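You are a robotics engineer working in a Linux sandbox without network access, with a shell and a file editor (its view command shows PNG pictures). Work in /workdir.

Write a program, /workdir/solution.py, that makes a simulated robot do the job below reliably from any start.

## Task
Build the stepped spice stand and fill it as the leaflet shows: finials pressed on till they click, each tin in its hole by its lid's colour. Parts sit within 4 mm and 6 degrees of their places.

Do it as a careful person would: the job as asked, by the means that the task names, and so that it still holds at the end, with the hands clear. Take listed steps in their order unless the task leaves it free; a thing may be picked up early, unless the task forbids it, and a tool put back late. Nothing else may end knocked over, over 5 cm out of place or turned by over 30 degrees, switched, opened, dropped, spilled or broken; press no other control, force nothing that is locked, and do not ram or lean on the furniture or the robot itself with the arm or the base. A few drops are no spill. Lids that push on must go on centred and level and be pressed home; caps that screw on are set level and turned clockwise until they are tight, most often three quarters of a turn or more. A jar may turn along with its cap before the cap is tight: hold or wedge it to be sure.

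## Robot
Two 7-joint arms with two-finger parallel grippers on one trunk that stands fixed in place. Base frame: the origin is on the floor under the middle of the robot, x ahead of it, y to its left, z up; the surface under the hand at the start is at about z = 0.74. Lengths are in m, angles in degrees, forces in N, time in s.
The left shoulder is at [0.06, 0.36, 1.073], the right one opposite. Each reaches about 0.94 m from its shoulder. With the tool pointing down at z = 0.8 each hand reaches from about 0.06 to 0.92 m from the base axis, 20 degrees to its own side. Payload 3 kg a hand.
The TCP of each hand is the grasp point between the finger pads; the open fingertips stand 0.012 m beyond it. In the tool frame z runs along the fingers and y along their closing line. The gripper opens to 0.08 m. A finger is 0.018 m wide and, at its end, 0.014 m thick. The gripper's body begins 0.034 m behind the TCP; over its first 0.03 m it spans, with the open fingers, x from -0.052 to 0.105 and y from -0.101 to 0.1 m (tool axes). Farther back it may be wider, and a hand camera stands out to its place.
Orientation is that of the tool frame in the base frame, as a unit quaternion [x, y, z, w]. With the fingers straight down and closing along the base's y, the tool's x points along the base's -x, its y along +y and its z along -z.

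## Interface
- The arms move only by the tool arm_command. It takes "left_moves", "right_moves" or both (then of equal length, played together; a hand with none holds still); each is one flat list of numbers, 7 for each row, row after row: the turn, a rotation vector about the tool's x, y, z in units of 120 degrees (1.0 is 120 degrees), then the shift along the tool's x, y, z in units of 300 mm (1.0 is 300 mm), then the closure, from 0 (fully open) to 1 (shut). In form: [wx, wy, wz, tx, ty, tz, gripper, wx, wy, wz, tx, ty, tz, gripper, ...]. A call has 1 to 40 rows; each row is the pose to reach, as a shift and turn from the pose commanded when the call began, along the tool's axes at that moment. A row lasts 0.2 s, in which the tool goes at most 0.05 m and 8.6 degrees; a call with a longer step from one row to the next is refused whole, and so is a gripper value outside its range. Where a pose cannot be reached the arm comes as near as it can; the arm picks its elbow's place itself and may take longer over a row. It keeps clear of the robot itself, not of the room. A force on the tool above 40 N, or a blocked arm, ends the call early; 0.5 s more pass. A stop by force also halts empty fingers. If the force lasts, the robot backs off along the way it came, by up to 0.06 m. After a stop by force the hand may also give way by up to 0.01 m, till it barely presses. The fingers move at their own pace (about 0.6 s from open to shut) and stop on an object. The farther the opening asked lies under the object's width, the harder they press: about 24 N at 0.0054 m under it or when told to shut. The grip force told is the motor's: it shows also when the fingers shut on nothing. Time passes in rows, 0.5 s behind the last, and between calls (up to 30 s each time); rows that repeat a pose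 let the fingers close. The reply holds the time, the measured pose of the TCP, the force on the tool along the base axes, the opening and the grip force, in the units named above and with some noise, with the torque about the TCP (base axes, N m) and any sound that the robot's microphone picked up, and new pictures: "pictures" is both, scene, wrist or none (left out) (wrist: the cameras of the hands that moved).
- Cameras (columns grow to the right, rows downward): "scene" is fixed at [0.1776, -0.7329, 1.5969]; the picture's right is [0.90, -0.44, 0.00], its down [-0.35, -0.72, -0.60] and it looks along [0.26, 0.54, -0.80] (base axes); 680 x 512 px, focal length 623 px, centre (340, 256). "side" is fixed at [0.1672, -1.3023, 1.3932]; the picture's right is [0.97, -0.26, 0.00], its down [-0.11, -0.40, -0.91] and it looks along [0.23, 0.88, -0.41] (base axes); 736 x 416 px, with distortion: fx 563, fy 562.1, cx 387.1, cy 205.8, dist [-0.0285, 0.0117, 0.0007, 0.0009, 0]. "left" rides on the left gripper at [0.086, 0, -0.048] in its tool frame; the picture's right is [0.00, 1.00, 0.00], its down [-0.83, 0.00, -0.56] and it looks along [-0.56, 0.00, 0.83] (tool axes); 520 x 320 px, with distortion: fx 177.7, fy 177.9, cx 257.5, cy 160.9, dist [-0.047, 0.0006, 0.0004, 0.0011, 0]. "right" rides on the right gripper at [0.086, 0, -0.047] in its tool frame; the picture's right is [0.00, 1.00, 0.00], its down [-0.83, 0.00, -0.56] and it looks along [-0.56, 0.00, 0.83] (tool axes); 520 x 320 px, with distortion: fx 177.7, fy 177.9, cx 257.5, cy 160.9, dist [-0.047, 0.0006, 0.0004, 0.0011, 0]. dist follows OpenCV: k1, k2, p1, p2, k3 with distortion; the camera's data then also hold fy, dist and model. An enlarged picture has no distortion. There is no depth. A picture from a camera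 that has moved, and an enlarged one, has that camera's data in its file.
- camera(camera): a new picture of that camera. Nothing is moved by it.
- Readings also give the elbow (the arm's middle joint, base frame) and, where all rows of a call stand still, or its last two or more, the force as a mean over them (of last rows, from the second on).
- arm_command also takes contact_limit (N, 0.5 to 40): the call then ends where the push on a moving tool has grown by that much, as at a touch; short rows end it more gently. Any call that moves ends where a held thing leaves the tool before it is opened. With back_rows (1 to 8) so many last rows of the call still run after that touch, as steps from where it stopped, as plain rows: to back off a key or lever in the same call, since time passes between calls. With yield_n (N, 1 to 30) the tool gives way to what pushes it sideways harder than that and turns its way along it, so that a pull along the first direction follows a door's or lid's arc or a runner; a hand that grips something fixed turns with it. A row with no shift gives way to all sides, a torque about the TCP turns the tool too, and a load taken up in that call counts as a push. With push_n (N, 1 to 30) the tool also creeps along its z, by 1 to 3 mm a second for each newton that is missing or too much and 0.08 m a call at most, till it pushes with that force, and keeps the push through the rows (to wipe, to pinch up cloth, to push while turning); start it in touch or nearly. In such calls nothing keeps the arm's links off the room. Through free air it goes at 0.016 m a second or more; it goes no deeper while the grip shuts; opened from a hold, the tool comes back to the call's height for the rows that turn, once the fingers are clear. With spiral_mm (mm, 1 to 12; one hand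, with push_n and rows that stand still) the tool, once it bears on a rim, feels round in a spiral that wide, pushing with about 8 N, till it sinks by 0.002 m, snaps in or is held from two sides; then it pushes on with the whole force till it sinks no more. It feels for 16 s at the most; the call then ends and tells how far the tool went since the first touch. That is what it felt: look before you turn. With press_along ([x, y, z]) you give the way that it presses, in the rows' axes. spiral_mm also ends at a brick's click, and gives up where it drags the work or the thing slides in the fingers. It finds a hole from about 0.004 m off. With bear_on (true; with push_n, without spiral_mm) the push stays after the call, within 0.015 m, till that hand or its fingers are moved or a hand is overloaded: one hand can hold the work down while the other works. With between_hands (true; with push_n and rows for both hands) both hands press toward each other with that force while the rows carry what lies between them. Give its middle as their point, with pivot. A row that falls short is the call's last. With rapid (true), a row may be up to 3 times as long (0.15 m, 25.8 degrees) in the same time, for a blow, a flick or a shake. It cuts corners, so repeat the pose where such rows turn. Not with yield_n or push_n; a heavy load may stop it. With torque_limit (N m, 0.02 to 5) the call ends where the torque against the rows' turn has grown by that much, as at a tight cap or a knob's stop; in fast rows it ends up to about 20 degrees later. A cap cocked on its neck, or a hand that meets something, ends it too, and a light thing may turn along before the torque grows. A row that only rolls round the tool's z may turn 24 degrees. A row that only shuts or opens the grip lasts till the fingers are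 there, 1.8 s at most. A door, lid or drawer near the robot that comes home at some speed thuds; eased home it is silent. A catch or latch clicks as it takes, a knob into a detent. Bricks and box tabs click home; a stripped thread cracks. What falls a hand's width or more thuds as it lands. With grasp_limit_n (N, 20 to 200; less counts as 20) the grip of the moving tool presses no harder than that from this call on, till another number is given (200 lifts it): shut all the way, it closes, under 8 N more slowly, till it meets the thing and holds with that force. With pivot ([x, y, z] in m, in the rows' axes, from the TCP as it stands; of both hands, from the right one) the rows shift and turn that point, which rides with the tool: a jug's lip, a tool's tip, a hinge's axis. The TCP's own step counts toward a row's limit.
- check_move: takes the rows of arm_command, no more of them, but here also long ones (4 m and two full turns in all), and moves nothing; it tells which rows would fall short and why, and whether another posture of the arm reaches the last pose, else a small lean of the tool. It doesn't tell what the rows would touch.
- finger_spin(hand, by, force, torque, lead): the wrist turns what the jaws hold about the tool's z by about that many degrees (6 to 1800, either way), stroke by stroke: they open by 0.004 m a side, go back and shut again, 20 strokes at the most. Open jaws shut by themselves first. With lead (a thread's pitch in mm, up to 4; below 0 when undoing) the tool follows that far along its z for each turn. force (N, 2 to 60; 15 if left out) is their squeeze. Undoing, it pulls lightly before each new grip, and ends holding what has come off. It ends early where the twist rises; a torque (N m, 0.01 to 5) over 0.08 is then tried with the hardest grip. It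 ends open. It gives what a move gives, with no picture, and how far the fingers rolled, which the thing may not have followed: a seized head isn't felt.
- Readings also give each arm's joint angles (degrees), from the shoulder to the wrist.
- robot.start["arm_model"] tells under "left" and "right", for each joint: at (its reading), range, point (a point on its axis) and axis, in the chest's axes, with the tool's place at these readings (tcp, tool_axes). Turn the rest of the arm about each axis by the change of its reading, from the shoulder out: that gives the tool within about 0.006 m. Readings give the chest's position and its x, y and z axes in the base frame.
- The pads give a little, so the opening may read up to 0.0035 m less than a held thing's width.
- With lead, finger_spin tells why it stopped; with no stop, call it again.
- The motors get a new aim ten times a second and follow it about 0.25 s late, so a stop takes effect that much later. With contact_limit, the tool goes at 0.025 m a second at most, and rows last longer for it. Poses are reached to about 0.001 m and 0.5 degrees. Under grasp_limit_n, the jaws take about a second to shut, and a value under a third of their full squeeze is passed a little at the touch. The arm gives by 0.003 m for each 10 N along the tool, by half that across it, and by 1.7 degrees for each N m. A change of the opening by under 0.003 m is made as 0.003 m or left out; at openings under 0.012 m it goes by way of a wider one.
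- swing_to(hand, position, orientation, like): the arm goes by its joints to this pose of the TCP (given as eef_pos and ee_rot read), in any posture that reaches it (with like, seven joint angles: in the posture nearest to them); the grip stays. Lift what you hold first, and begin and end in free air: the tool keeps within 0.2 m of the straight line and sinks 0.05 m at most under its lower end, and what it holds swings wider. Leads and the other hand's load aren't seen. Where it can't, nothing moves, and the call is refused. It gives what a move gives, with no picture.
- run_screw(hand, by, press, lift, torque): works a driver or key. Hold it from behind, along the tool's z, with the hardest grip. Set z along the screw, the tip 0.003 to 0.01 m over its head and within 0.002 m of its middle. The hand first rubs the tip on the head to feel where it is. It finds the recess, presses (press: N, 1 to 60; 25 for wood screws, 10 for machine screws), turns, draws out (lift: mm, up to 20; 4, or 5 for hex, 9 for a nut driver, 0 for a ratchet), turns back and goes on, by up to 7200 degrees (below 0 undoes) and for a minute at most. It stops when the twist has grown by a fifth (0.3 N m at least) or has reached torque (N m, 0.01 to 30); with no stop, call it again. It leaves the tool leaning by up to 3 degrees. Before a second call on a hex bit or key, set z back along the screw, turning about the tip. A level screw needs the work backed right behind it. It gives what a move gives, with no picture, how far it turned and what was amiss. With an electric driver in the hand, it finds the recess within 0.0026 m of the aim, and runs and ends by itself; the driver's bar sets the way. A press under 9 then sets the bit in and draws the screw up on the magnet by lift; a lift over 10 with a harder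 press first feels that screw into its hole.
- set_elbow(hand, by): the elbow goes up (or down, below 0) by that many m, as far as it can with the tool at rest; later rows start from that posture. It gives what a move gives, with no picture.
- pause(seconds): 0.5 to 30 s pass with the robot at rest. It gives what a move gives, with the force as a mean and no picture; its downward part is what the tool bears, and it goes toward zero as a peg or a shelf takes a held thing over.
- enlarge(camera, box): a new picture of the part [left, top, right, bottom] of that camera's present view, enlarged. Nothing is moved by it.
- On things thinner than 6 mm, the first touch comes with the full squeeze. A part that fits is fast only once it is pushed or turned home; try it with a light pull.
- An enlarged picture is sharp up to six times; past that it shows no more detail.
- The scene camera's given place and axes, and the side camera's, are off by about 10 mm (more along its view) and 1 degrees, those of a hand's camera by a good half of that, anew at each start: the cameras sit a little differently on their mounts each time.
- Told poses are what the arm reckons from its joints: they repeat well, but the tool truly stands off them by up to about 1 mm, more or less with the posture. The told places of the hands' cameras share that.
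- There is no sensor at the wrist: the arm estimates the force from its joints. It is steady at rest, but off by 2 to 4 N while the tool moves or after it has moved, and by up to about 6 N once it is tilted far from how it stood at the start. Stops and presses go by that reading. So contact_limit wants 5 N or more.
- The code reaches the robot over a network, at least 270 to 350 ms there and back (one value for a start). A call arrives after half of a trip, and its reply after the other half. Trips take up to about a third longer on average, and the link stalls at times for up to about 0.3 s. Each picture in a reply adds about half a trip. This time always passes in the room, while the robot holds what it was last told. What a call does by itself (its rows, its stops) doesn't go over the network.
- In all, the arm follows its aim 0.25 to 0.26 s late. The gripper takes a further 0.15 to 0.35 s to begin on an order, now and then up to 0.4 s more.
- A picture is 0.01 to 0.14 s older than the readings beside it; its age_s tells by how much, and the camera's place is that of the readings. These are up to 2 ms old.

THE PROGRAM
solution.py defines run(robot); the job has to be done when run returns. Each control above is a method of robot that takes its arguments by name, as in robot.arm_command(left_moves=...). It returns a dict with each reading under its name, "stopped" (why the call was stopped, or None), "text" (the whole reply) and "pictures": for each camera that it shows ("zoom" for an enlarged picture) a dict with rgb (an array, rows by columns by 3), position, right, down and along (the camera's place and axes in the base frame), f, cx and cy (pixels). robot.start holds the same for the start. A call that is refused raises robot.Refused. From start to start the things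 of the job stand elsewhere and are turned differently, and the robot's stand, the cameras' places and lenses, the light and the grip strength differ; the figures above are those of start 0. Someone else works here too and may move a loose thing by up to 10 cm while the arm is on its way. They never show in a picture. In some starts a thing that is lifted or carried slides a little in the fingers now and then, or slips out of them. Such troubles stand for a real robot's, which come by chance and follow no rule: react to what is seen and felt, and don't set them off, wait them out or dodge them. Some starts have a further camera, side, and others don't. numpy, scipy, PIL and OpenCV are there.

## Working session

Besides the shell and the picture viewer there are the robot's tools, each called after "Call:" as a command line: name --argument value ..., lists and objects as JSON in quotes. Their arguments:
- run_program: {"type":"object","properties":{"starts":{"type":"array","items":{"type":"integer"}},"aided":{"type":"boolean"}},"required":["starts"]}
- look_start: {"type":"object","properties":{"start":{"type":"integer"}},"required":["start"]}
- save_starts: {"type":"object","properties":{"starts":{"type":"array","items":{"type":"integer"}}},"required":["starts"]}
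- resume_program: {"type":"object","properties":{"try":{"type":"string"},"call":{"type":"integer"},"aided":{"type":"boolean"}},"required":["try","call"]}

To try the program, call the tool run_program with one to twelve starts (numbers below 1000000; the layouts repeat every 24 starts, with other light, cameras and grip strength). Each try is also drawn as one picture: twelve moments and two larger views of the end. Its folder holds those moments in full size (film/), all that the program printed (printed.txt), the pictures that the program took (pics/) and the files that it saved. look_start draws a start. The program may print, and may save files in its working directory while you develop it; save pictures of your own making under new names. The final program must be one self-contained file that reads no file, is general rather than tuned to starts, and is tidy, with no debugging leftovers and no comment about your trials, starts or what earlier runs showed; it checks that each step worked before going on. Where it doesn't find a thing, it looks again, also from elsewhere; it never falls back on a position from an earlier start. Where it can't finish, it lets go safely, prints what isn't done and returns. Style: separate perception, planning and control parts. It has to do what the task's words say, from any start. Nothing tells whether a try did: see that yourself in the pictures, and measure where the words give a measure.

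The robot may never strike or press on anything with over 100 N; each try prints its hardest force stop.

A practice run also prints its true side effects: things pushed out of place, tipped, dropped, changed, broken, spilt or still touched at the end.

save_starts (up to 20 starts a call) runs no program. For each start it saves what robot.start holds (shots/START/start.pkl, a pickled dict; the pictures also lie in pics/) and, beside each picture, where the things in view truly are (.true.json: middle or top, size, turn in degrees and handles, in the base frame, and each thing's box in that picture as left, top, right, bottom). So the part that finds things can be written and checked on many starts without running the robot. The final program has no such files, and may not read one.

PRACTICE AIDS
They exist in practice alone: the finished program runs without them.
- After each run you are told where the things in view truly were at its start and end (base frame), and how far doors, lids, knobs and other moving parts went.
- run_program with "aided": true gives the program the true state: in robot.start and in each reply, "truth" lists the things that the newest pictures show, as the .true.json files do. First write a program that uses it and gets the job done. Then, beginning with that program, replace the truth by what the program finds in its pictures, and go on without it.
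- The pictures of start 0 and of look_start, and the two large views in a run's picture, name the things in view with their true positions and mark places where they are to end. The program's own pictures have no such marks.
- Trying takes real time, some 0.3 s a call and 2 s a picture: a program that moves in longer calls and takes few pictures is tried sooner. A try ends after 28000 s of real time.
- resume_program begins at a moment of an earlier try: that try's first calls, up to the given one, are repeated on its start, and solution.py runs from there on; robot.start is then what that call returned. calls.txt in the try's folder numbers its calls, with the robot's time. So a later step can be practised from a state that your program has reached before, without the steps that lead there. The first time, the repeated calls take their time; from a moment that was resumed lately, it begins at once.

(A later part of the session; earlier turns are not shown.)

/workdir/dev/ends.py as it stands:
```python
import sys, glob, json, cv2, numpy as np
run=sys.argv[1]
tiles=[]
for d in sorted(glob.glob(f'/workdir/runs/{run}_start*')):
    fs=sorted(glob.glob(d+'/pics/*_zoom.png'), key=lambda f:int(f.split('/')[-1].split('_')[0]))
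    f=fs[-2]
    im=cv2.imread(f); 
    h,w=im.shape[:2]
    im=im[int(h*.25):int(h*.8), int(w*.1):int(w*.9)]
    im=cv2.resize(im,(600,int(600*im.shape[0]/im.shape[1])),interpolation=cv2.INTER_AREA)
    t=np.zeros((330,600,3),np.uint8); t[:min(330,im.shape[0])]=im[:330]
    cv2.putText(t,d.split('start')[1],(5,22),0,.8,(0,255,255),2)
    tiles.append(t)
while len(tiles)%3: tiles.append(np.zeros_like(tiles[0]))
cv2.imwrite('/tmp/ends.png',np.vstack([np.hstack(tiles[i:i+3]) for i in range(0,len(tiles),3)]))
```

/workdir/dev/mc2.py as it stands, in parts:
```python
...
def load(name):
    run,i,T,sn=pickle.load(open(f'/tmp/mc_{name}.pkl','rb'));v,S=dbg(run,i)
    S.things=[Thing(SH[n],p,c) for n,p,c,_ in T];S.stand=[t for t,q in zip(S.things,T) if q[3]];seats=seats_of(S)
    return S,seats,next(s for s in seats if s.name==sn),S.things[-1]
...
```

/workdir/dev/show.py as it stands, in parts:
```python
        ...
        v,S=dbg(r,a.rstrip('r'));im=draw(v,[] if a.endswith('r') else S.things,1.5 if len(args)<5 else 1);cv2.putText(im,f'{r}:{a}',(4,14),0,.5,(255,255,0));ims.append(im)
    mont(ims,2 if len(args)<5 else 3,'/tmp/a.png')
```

```bash
cd /workdir; python3 dev/ends.py 081; ls runs/081_start156/film; ls runs/081_start156/pics | wc -l; cat dev/trace.py; cat dev/resume.py; cat dev/x_f2.py
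```

```text
00_0s.png
01_36s.png
02_120s.png
03_180s.png
04_282s.png
05_388s.png
06_630s.png
07_869s.png
08_1098s.png
09_1306s.png
10_1624s.png
11_1851s.png
568


# ---- development trace (not part of the final file) ----
import pickle, time, traceback, os
np.set_printoptions(precision=2,suppress=True,linewidth=200)
_log=open('trace.txt','w');_T=[0.0];_N=[0,0];_J=[None]
def say(*a): print(f'{_T[0]:6.1f} c{_N[0]}',*a,file=_log,flush=True)
def tw(T): return np.r_[place_of(T)*1e3,turn_vector(T)]
class Spy:
    def __init__(s,r): s.r=r;s.start=r.start;s.Refused=r.Refused
    def __getattr__(s,n):
        def f(**k):
            d=getattr(s.r,n)(**k);_N[0]+=1;_T[0]=d.get('t',_T[0])
            if n=='check_move':
                if 'short' in d['text']: say('   check',d['text'][-200:])
            elif n!='enlarge':
                a=k.get('hand') or('left' if 'left_moves' in k else 'right');m=k.get(a+'_moves',[0]*7)
                extra=[l for l in d['text'].splitlines() if not l.startswith(("t:","left_","right_","chest")) and "joints allow" not in l]
                say('  ',n[:3],a[0],len(m)//7,(np.array(m[-4:-1])*300).round(1),{x:y for x,y in k.items() if 'moves' not in x} or '','->',np.array(d.get(a+'_eef_pos',[0]))*1e3,'F',d.get(a+'_wrist_force'),'w',d.get(a+'_gripper_width'),d.get(a+'_grip_force'),'q',[round(x) for x in d.get(a+'_joint angles',[])],*[l.replace('the force on the tool changed by as much as was asked','LIM').split('; the commanded')[0] for l in extra])
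            return d
        return f
SH={s.name:s for s in(PLINTH,SIDE,RISER,RAIL,FINIAL,TIN,LEAFLET)}
_V=[]
def snap(tag,views=None):
    """save the newest view with the present beliefs"""
    j=_J[0];os.makedirs('dbg',exist_ok=True)
    for v in views or _V[-1:]:
        _N[1]+=1
        pickle.dump(dict(jpg=cv2.imencode('.png',v.rgb)[1],f=v.focal,c=v.centre,tool=v.tool,mount=v.eye.mount,cor=v.eye.correction,cast=v.eye.cast,casts={n:h.eye.cast for n,h in j.hands.items()},opening=v.opening,things=[(t.shape.name,t.pose,t.colour,t in j.scene.stand) for t in j.scene.things],eyes={n:(h.eye.mount,h.eye.correction) for n,h in j.hands.items()},out=j.out,mat=j.scene.mat and (j.scene.mat.shape.boxes,j.scene.mat.pose)),open(f'dbg/{_N[1]:03d}_{tag}.pkl','wb'))
def hook(cls,name,after=None,before=None):
    f=getattr(cls,name)
    def g(s,*a,**k):
        b=before(s,*a) if before else None
        try: r=f(s,*a,**k)
        except Trouble as e:
            if not hasattr(e,'told'): e.told=1;say('TROUBLE',name,e);snap('trouble')
            raise
        if after: after(s,r,b,*a)
        return r
    setattr(cls,name,g)
def _look(s,v,b,*a): v.opening=s.opening;_V.append(v);del _V[:-30]
hook(Hand,'look',_look)
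def _survey(s,r,b):
    say('SURVEY',{sh.name:s.scene.missing(sh) for sh in s.scene.KIT if s.scene.missing(sh)},*[np.r_[tw(h.eye.correction),h.eye.cast[:2]] for h in s.hands.values()],'cpu',round(time.process_time()));snap('survey',_V)
hook(Job,'survey',_survey)
def _off(s,seat,t):
    g=seat.goal(s.plinth);return tw(inverse(g)@nearest_alike(t.pose,t.shape,g))
def _last(t): return _V[-2:] if t.shape.high[1]>.1 else _V[-1:]
def _sight(s,r,b,hand,seat,*a):
    t=hand.load.thing;g=seat.goal(s.plinth)
    say('sight',seat.name,'slid',tw(hand.load.pose@inverse(b[0])),'stand',tw(inverse(b[1])@s.plinth.pose)[[0,1,2,5]],'goal',tw(inverse(b[2])@g)[[0,1,2,5]],'off',_off(s,seat,t),'cr',round(credit(t,_last(t),s.scene.things),2),round(edge_support(s.scene.stand,_last(t),s.scene.things)[0],2),f'#{_N[1]+1}');snap('sight',_last(t))
hook(Job,'sight',_sight,lambda s,h,seat,*a:(h.load.pose,s.plinth.pose,seat.goal(s.plinth)))
def _take(s,r,b,plan,*a):
    t=plan.thing;say('TOOK',t.name,'moved',tw(inverse(b)@t.pose),'cr',round(credit(t,_last(t),s.scene.things),2),tin_tint(t,_V[-1:],s.scene.things) if t.shape is TIN else '',f'#{_N[1]+1}');snap('take',_last(t))
hook(Job,'take',_take,lambda s,p,*a:(say('TAKE',p.thing.name,p.arm.name,round(p.cost,1),place_of(p.grip.pose)*1e3,'at',p.thing.middle*1e3,'lean',round(lean_of(p.thing.pose)),*[round(heading_of(x@FINGERS_DOWN)) for x in(p.take,p.leave)]),p.thing.pose)[1])
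def _seated(s,r,b,hand,seat,t):
    say('SEATED',seat.name,r,_off(s,seat,t),round(credit(t,_last(t),s.scene.things),2),f'#{_N[1]+1}','cpu',round(time.process_time()));snap('seated',_last(t))
hook(Job,'seated',_seated)
_S=[None]
hook(Job,'insert',lambda s,r,b,hand,seat,*a:say('INSERTED',seat.name,_off(s,seat,hand.load.thing)),lambda s,h,seat,*a:_S.__setitem__(0,seat))
hook(Hand,'feel_in',lambda h,r,b,*a:say('FELT',_S[0].name,b,'->',_off(_J[0],_S[0],h.load.thing)),lambda h,*a:_off(_J[0],_S[0],h.load.thing))
def _insp(s,r,b,spot):
    say('INSPECT',np.array(spot[:2]),'gone',[t.name for t in b if t not in s.scene.things],'new',[(t.name,(t.middle*1e3).round().tolist(),round(lean_of(t.pose))) for t in s.scene.things if t not in b],'missing',{sh.name:s.scene.missing(sh) for sh in s.scene.KIT if s.scene.missing(sh)},f'#{_N[1]+1}');snap('inspect',_V[-3:])
hook(Job,'inspect',_insp,lambda s,*a:list(s.scene.things))
hook(Job,'press',lambda s,r,b,h,*a:say('PRESSED',h.clicked));hook(Job,'bring');hook(Job,'rehearse',lambda s,r,b,p:r or say('SHUNNED',p.thing.name,p.arm.name,len(p.arm.shunned),tw(p.take),tw(p.leave)));hook(Hand,'untangle',lambda h,*a:say('UNTANGLED',tw(h.pose)));hook(Job,'check_tins',lambda s,*a:say('CHECK',np.array([credit(x.thing,_V[-3:],s.scene.things) for x in s.seats[9:] if x.thing]),np.array([norm(_off(s,x,x.thing)[:3]) for x in s.seats[9:] if x.thing]).round(1)));hook(Job,'roll',lambda s,r,b,p:say('ROLLED',p.thing.name,p.arm.name,tw(p.take),tw(p.leave)[:3]));hook(Job,'set_down',lambda s,*a:say('SETDOWN'))
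def run(robot):
    j=_J[0]=Job(Spy(robot))
    try: j.run()
    except Exception as e: say(traceback.format_exc());print('EXC',repr(e))
    say('END',sum(s.thing is not None for s in j.seats));print('seated',sum(s.thing is not None for s in j.seats),'t',_T[0],'cpu',round(time.process_time()))


def restore(robot,run,i,extra=()):
    """a Job in the state of dbg picture i of a run"""
    import glob
    d=pickle.load(open(glob.glob(f'/workdir/runs/{run}/dbg/{i:03d}_*')[0],'rb'));st=int(run.split('start')[1].split('_')[0])
    s0=pickle.load(open(f'/workdir/shots/{st}/start.pkl','rb'));sp=Spy(robot);sp.start=s0;j=_J[0]=Job(sp)
    now=sp.pause(seconds=.5)
    for n,h in j.hands.items():
        h.read(now);h.aim=Aim(h.pose);h.closure=1-h.opening/.08
        if 'casts' in d: h.eye.cast=d['casts'][n]
        if 'eyes' in d: h.eye.mount,h.eye.correction=d['eyes'][n]
        elif np.allclose(h.eye.mount,d['mount'],atol=1e-6): h.eye.correction=d['cor']
    j.out={n for n,h in j.hands.items() if abs(h.pose[1,3])<.5 or h.pose[2,3]<1.05}
    S=j.scene;S.things=[Thing(SH[n],p,c,LIDS.get(c)) for n,p,c,_ in d['things']];S.stand=[t for t in S.things if t.shape is PLINTH]
    S.mat=Thing(Shape('mat','mat',180,boxes=d['mat'][0]/MM),d['mat'][1]);j.seats=stand_seats(list(LIDS))
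    for seat in j.seats:
        for t in S.loose(seat.shape):
            if norm(place_of(t.pose)-place_of(j.plinth.pose@seat.pose))<.004: seat.thing=t;S.stand.append(t)
    return j


def run(robot):
    r,i,spot,names=CASE
    j=restore(robot,r,i);S=j.scene
    for t in S.things: t.pose=frame(place_of(t.pose),Rotation.from_matrix(t.pose[:3,:3]).as_matrix())
    j.ATTEMPTS=3
    try:
        j.inspect(np.array(spot))
        for s in j.seats:
            if s.name in names and not s.thing: j.fill(s);print(s.name,bool(s.thing))
        j.withdraw()
    except Exception as e: say(traceback.format_exc());print('EXC',repr(e))
```

View /workdir/runs/081_start156/film.png

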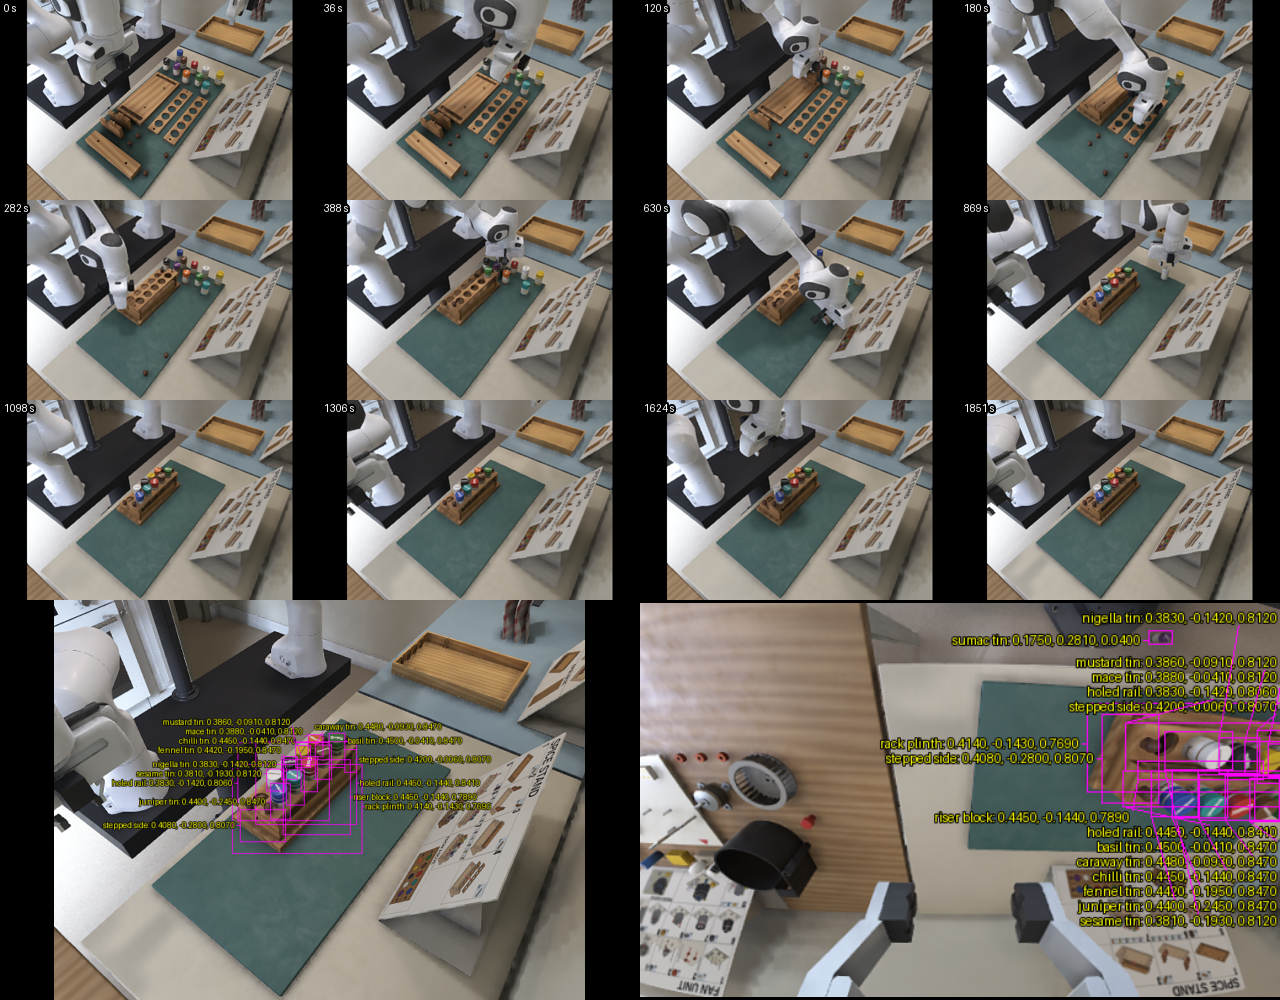

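```bash
cd /workdir/runs/081_start156; ls pics | head -8; cat pics/$(ls pics | grep json | sed -n 50p); echo; python3 - <<'EOF'
import glob,json
calls=[l.split() for l in open('calls.txt')]
en=[c for c in calls if c[3]=='enlarge']
fs=sorted(glob.glob('pics/*_zoom.json'),key=lambda f:int(f.split('/')[1].split('_')[0]))
print(len(en),len(fs))
for c,f in zip(en,fs):
    if 360<float(c[1])<960:
        j=json.load(open(f)); print(c[0],c[1],f[5:8],[round(x*1000) for x in j['position']], end=' | ')
EOF
```

```text
000_left.json
000_left.png
000_right.json
000_right.png
000_scene.json
000_scene.png
000_side.json
000_side.png
{"position": [0.3584, -0.1399, 0.942], "right": [0.0384, 0.9993, -0.001], "down": [0.8269, -0.0312, 0.5616], "along": [0.5611, -0.0223, -0.8274], "f": 220.0, "cx": 102.4, "cy": 75.6, "age_s": 0.016}
280 280
205 368.9 238 [446, -127, 983] | 207 371.1 240 [447, -127, 962] | 211 380.1 244 [446, -127, 970] | 215 383.7 248 [477, 62, 909] | 221 398.3 255 [335, 47, 1134] | 223 400.8 257 [456, 138, 1132] | 225 403.1 259 [336, 227, 1133] | 229 408.8 263 [393, 213, 910] | 233 418.8 268 [452, -7, 982] | 235 420.9 270 [452, -7, 962] | 239 429.8 274 [452, -7, 969] | 243 434.5 279 [444, 196, 910] | 248 444.4 284 [439, -3, 1132] | 250 446.8 286 [558, 88, 1132] | 252 449.2 288 [437, 178, 1132] | 256 484.7 293 [533, 190, 866] | 263 500.4 300 [613, -46, 871] | 269 512.7 307 [608, -165, 912] | 274 524.3 312 [500, -246, 1131] | 276 526.8 314 [620, -157, 1131] | 278 529.1 316 [499, -67, 1131] | 282 541.8 321 [609, -176, 913] | 287 553.2 326 [508, -265, 1132] | 289 555.7 328 [627, -174, 1132] | 291 558.2 330 [508, -85, 1133] | 295 569.8 335 [616, -185, 913] | 300 580.9 340 [513, -274, 1132] | 302 583.2 342 [633, -184, 1132] | 304 585.5 344 [513, -94, 1132] | 308 597.7 349 [626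, -208, 913] | 313 608.8 354 [526, -294, 1132] | 315 611.3 356 [635, -207, 1132] | 317 613.7 358 [526, -114, 1132] | 321 627.3 362 [616, -233, 865] | 328 641.6 370 [564, -250, 870] | 332 646.0 374 [599, -162, 909] | 339 662.6 381 [579, -308, 841] | 343 666.3 386 [563, -282, 908] | 347 675.2 390 [419, -225, 983] | 349 677.4 392 [418, -225, 962] | 353 686.8 396 [419, -226, 970] | 357 691.7 400 [600, -50, 910] | 361 701.6 405 [417, -276, 983] | 363 703.8 407 [417, -277, 961] | 367 712.9 411 [418, -276, 969] | 371 718.4 415 [398, 112, 897] | 376 731.7 420 [394, -318, 983] | 378 734.0 422 [394, -317, 962] | 382 743.1 427 [395, -318, 970] | 386 749.9 431 [503, -36, 909] | 391 761.0 436 [300, -36, 961] | 393 763.2 438 [300, -35, 941] | 397 771.5 442 [301, -36, 938] | 402 782.4 448 [604, 213, 908] | 407 794.1 453 [447, -31, 962] | 409 796.5 455 [449, -31, 941] | 413 803.9 459 [449, -32, 947] | 417 820.5 463 [367, 158, 909] | 424 835.5 471 [517, 133, 914] | 428 840.1 475 [518, 132, 909] | 433 851.6 480 [447, -83, 960] | 435 853.8 482 [446, -82, 940] | 439 861.6 486 [447, -82, 946] | 443 869.0 491 [529, 208, 908] | 448 880.4 496 [444, -134, 961] | 450 882.8 498 [444, -134, 946] | 454 890.2 502 [445, -135, 948] | 458 899.5 506 [432, 144, 848] | 461 906.5 509 [288, -41, 1132] | 463 908.9 511 [408, 49, 1132] | 465 911.2 513 [288, 138, 1132] | 467 928.9 516 [284, 47, 1132] | 469 931.1 518 [404, 137, 1133] | 471 933.6 520 [284, 227, 1133] | 474 952.5 523 [285, -212, 1131] | 476 954.9 525 [405, -122, 1131] | 478 957.3 527 [285, -32, 1131] | 
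```

```bash
cd /workdir; cat > dev/sheet.py <<'EOF'
import sys, cv2, numpy as np
run=sys.argv[1]; tiles=[]
for n in sys.argv[2:]:
    im=cv2.imread(f'/workdir/runs/{run}/pics/{int(n):03d}_zoom.png'); s=min(480/im.shape[1],340/im.shape[0])
    im=cv2.resize(im,None,fx=s,fy=s,interpolation=cv2.INTER_AREA); t=np.zeros((340,480,3),np.uint8); t[:im.shape[0],:im.shape[1]]=im[:340,:480]
    cv2.putText(t,n,(5,22),0,.8,(0,255,255),2); tiles.append(t)
while len(tiles)%4: tiles.append(np.zeros_like(tiles[0]))
cv2.imwrite('/tmp/a.png',np.vstack([np.hstack(tiles[i:i+4]) for i in range(0,len(tiles),4)]))
EOF
python3 dev/sheet.py 081_start156 257 279 286 293 300 307 314 321 335 349 415 506
```

```text
(no output)
```

View /tmp/a.png

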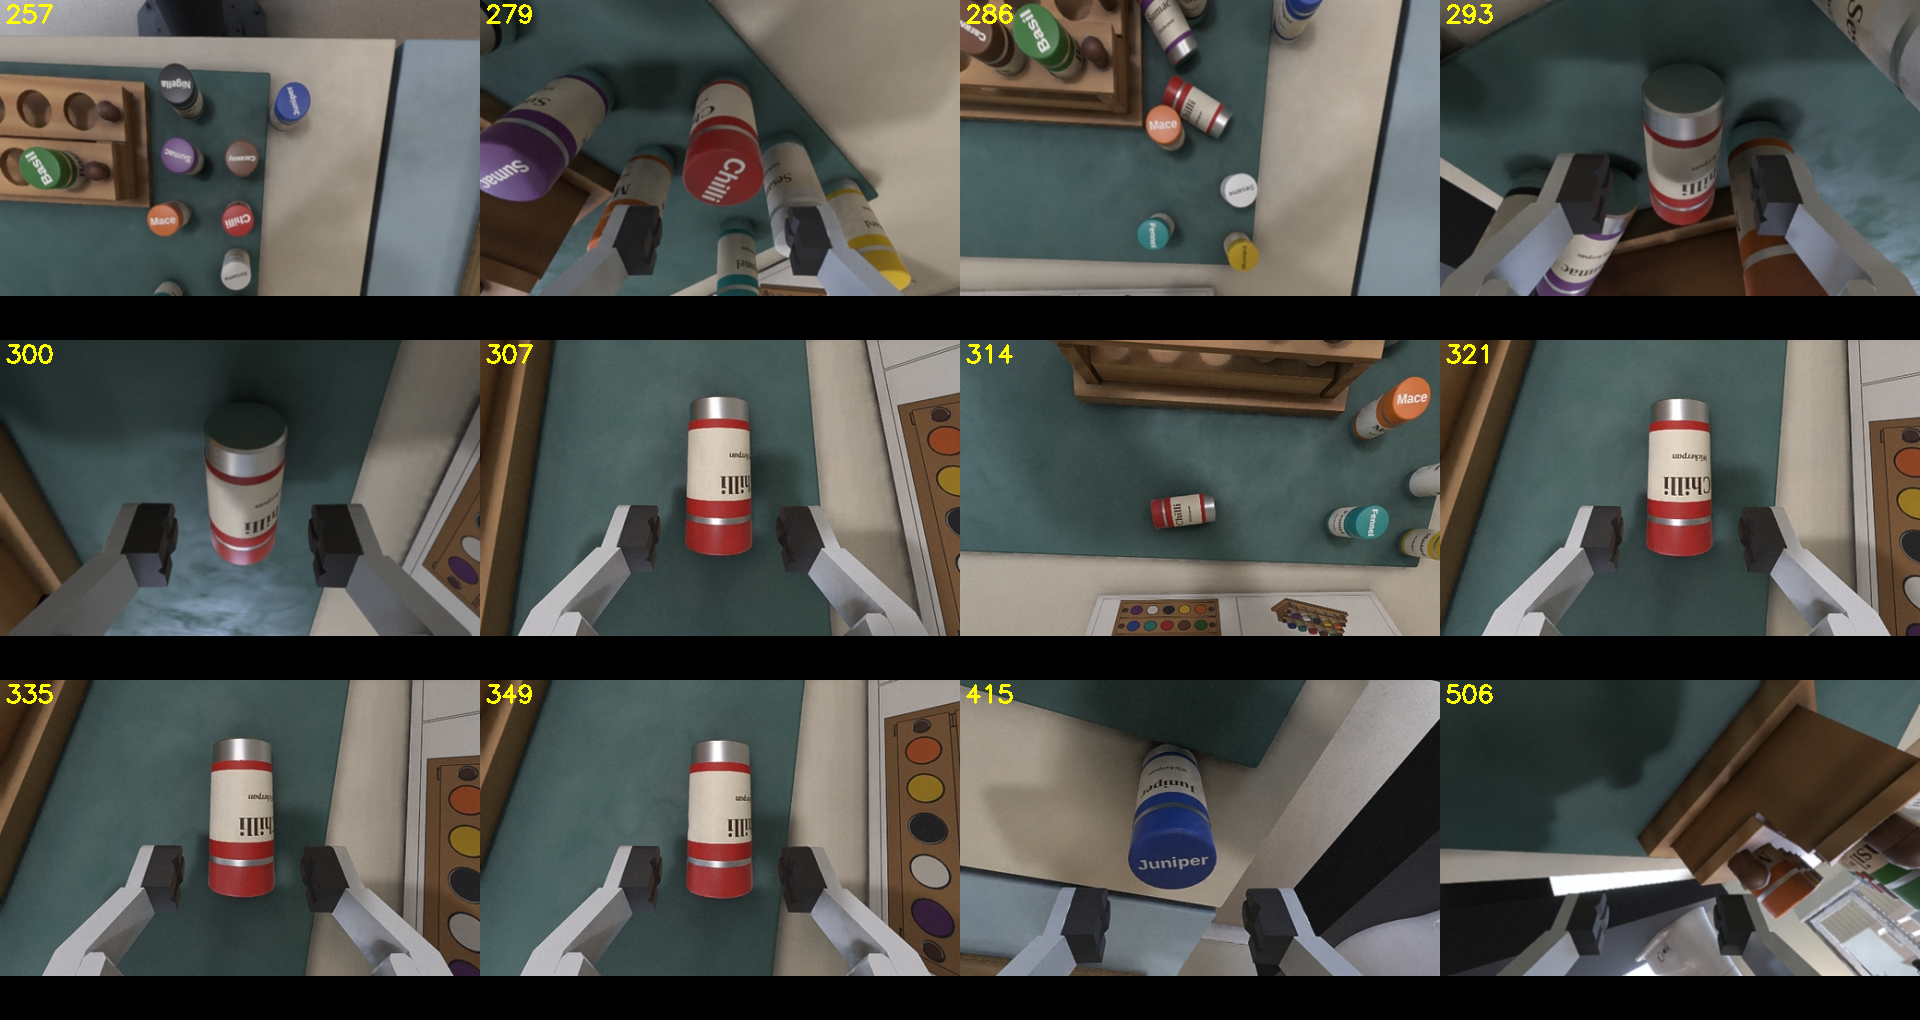

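```bash
cd /workdir; python3 dev/sheet.py 081_start156 284 288 312 316 330 344 358 431 463 471 475 511; sed -n 266,286p runs/081_start156/calls.txt | tr '\n' ';'
```

```text
266 507.3 s check_move;267 507.7 s check_move;268 512.2 s arm_command;269 512.7 s enlarge;270 516.0 s arm_command;271 518.1 s arm_command;272 520.5 s arm_command;273 524.0 s arm_command;274 524.3 s enlarge;275 526.5 s arm_command;276 526.8 s enlarge;277 528.9 s arm_command;278 529.1 s enlarge;279 537.3 s check_move;280 537.6 s check_move;281 541.5 s arm_command;282 541.8 s enlarge;283 545.1 s arm_command;284 547.2 s arm_command;285 548.9 s arm_command;286 552.8 s arm_command;
```

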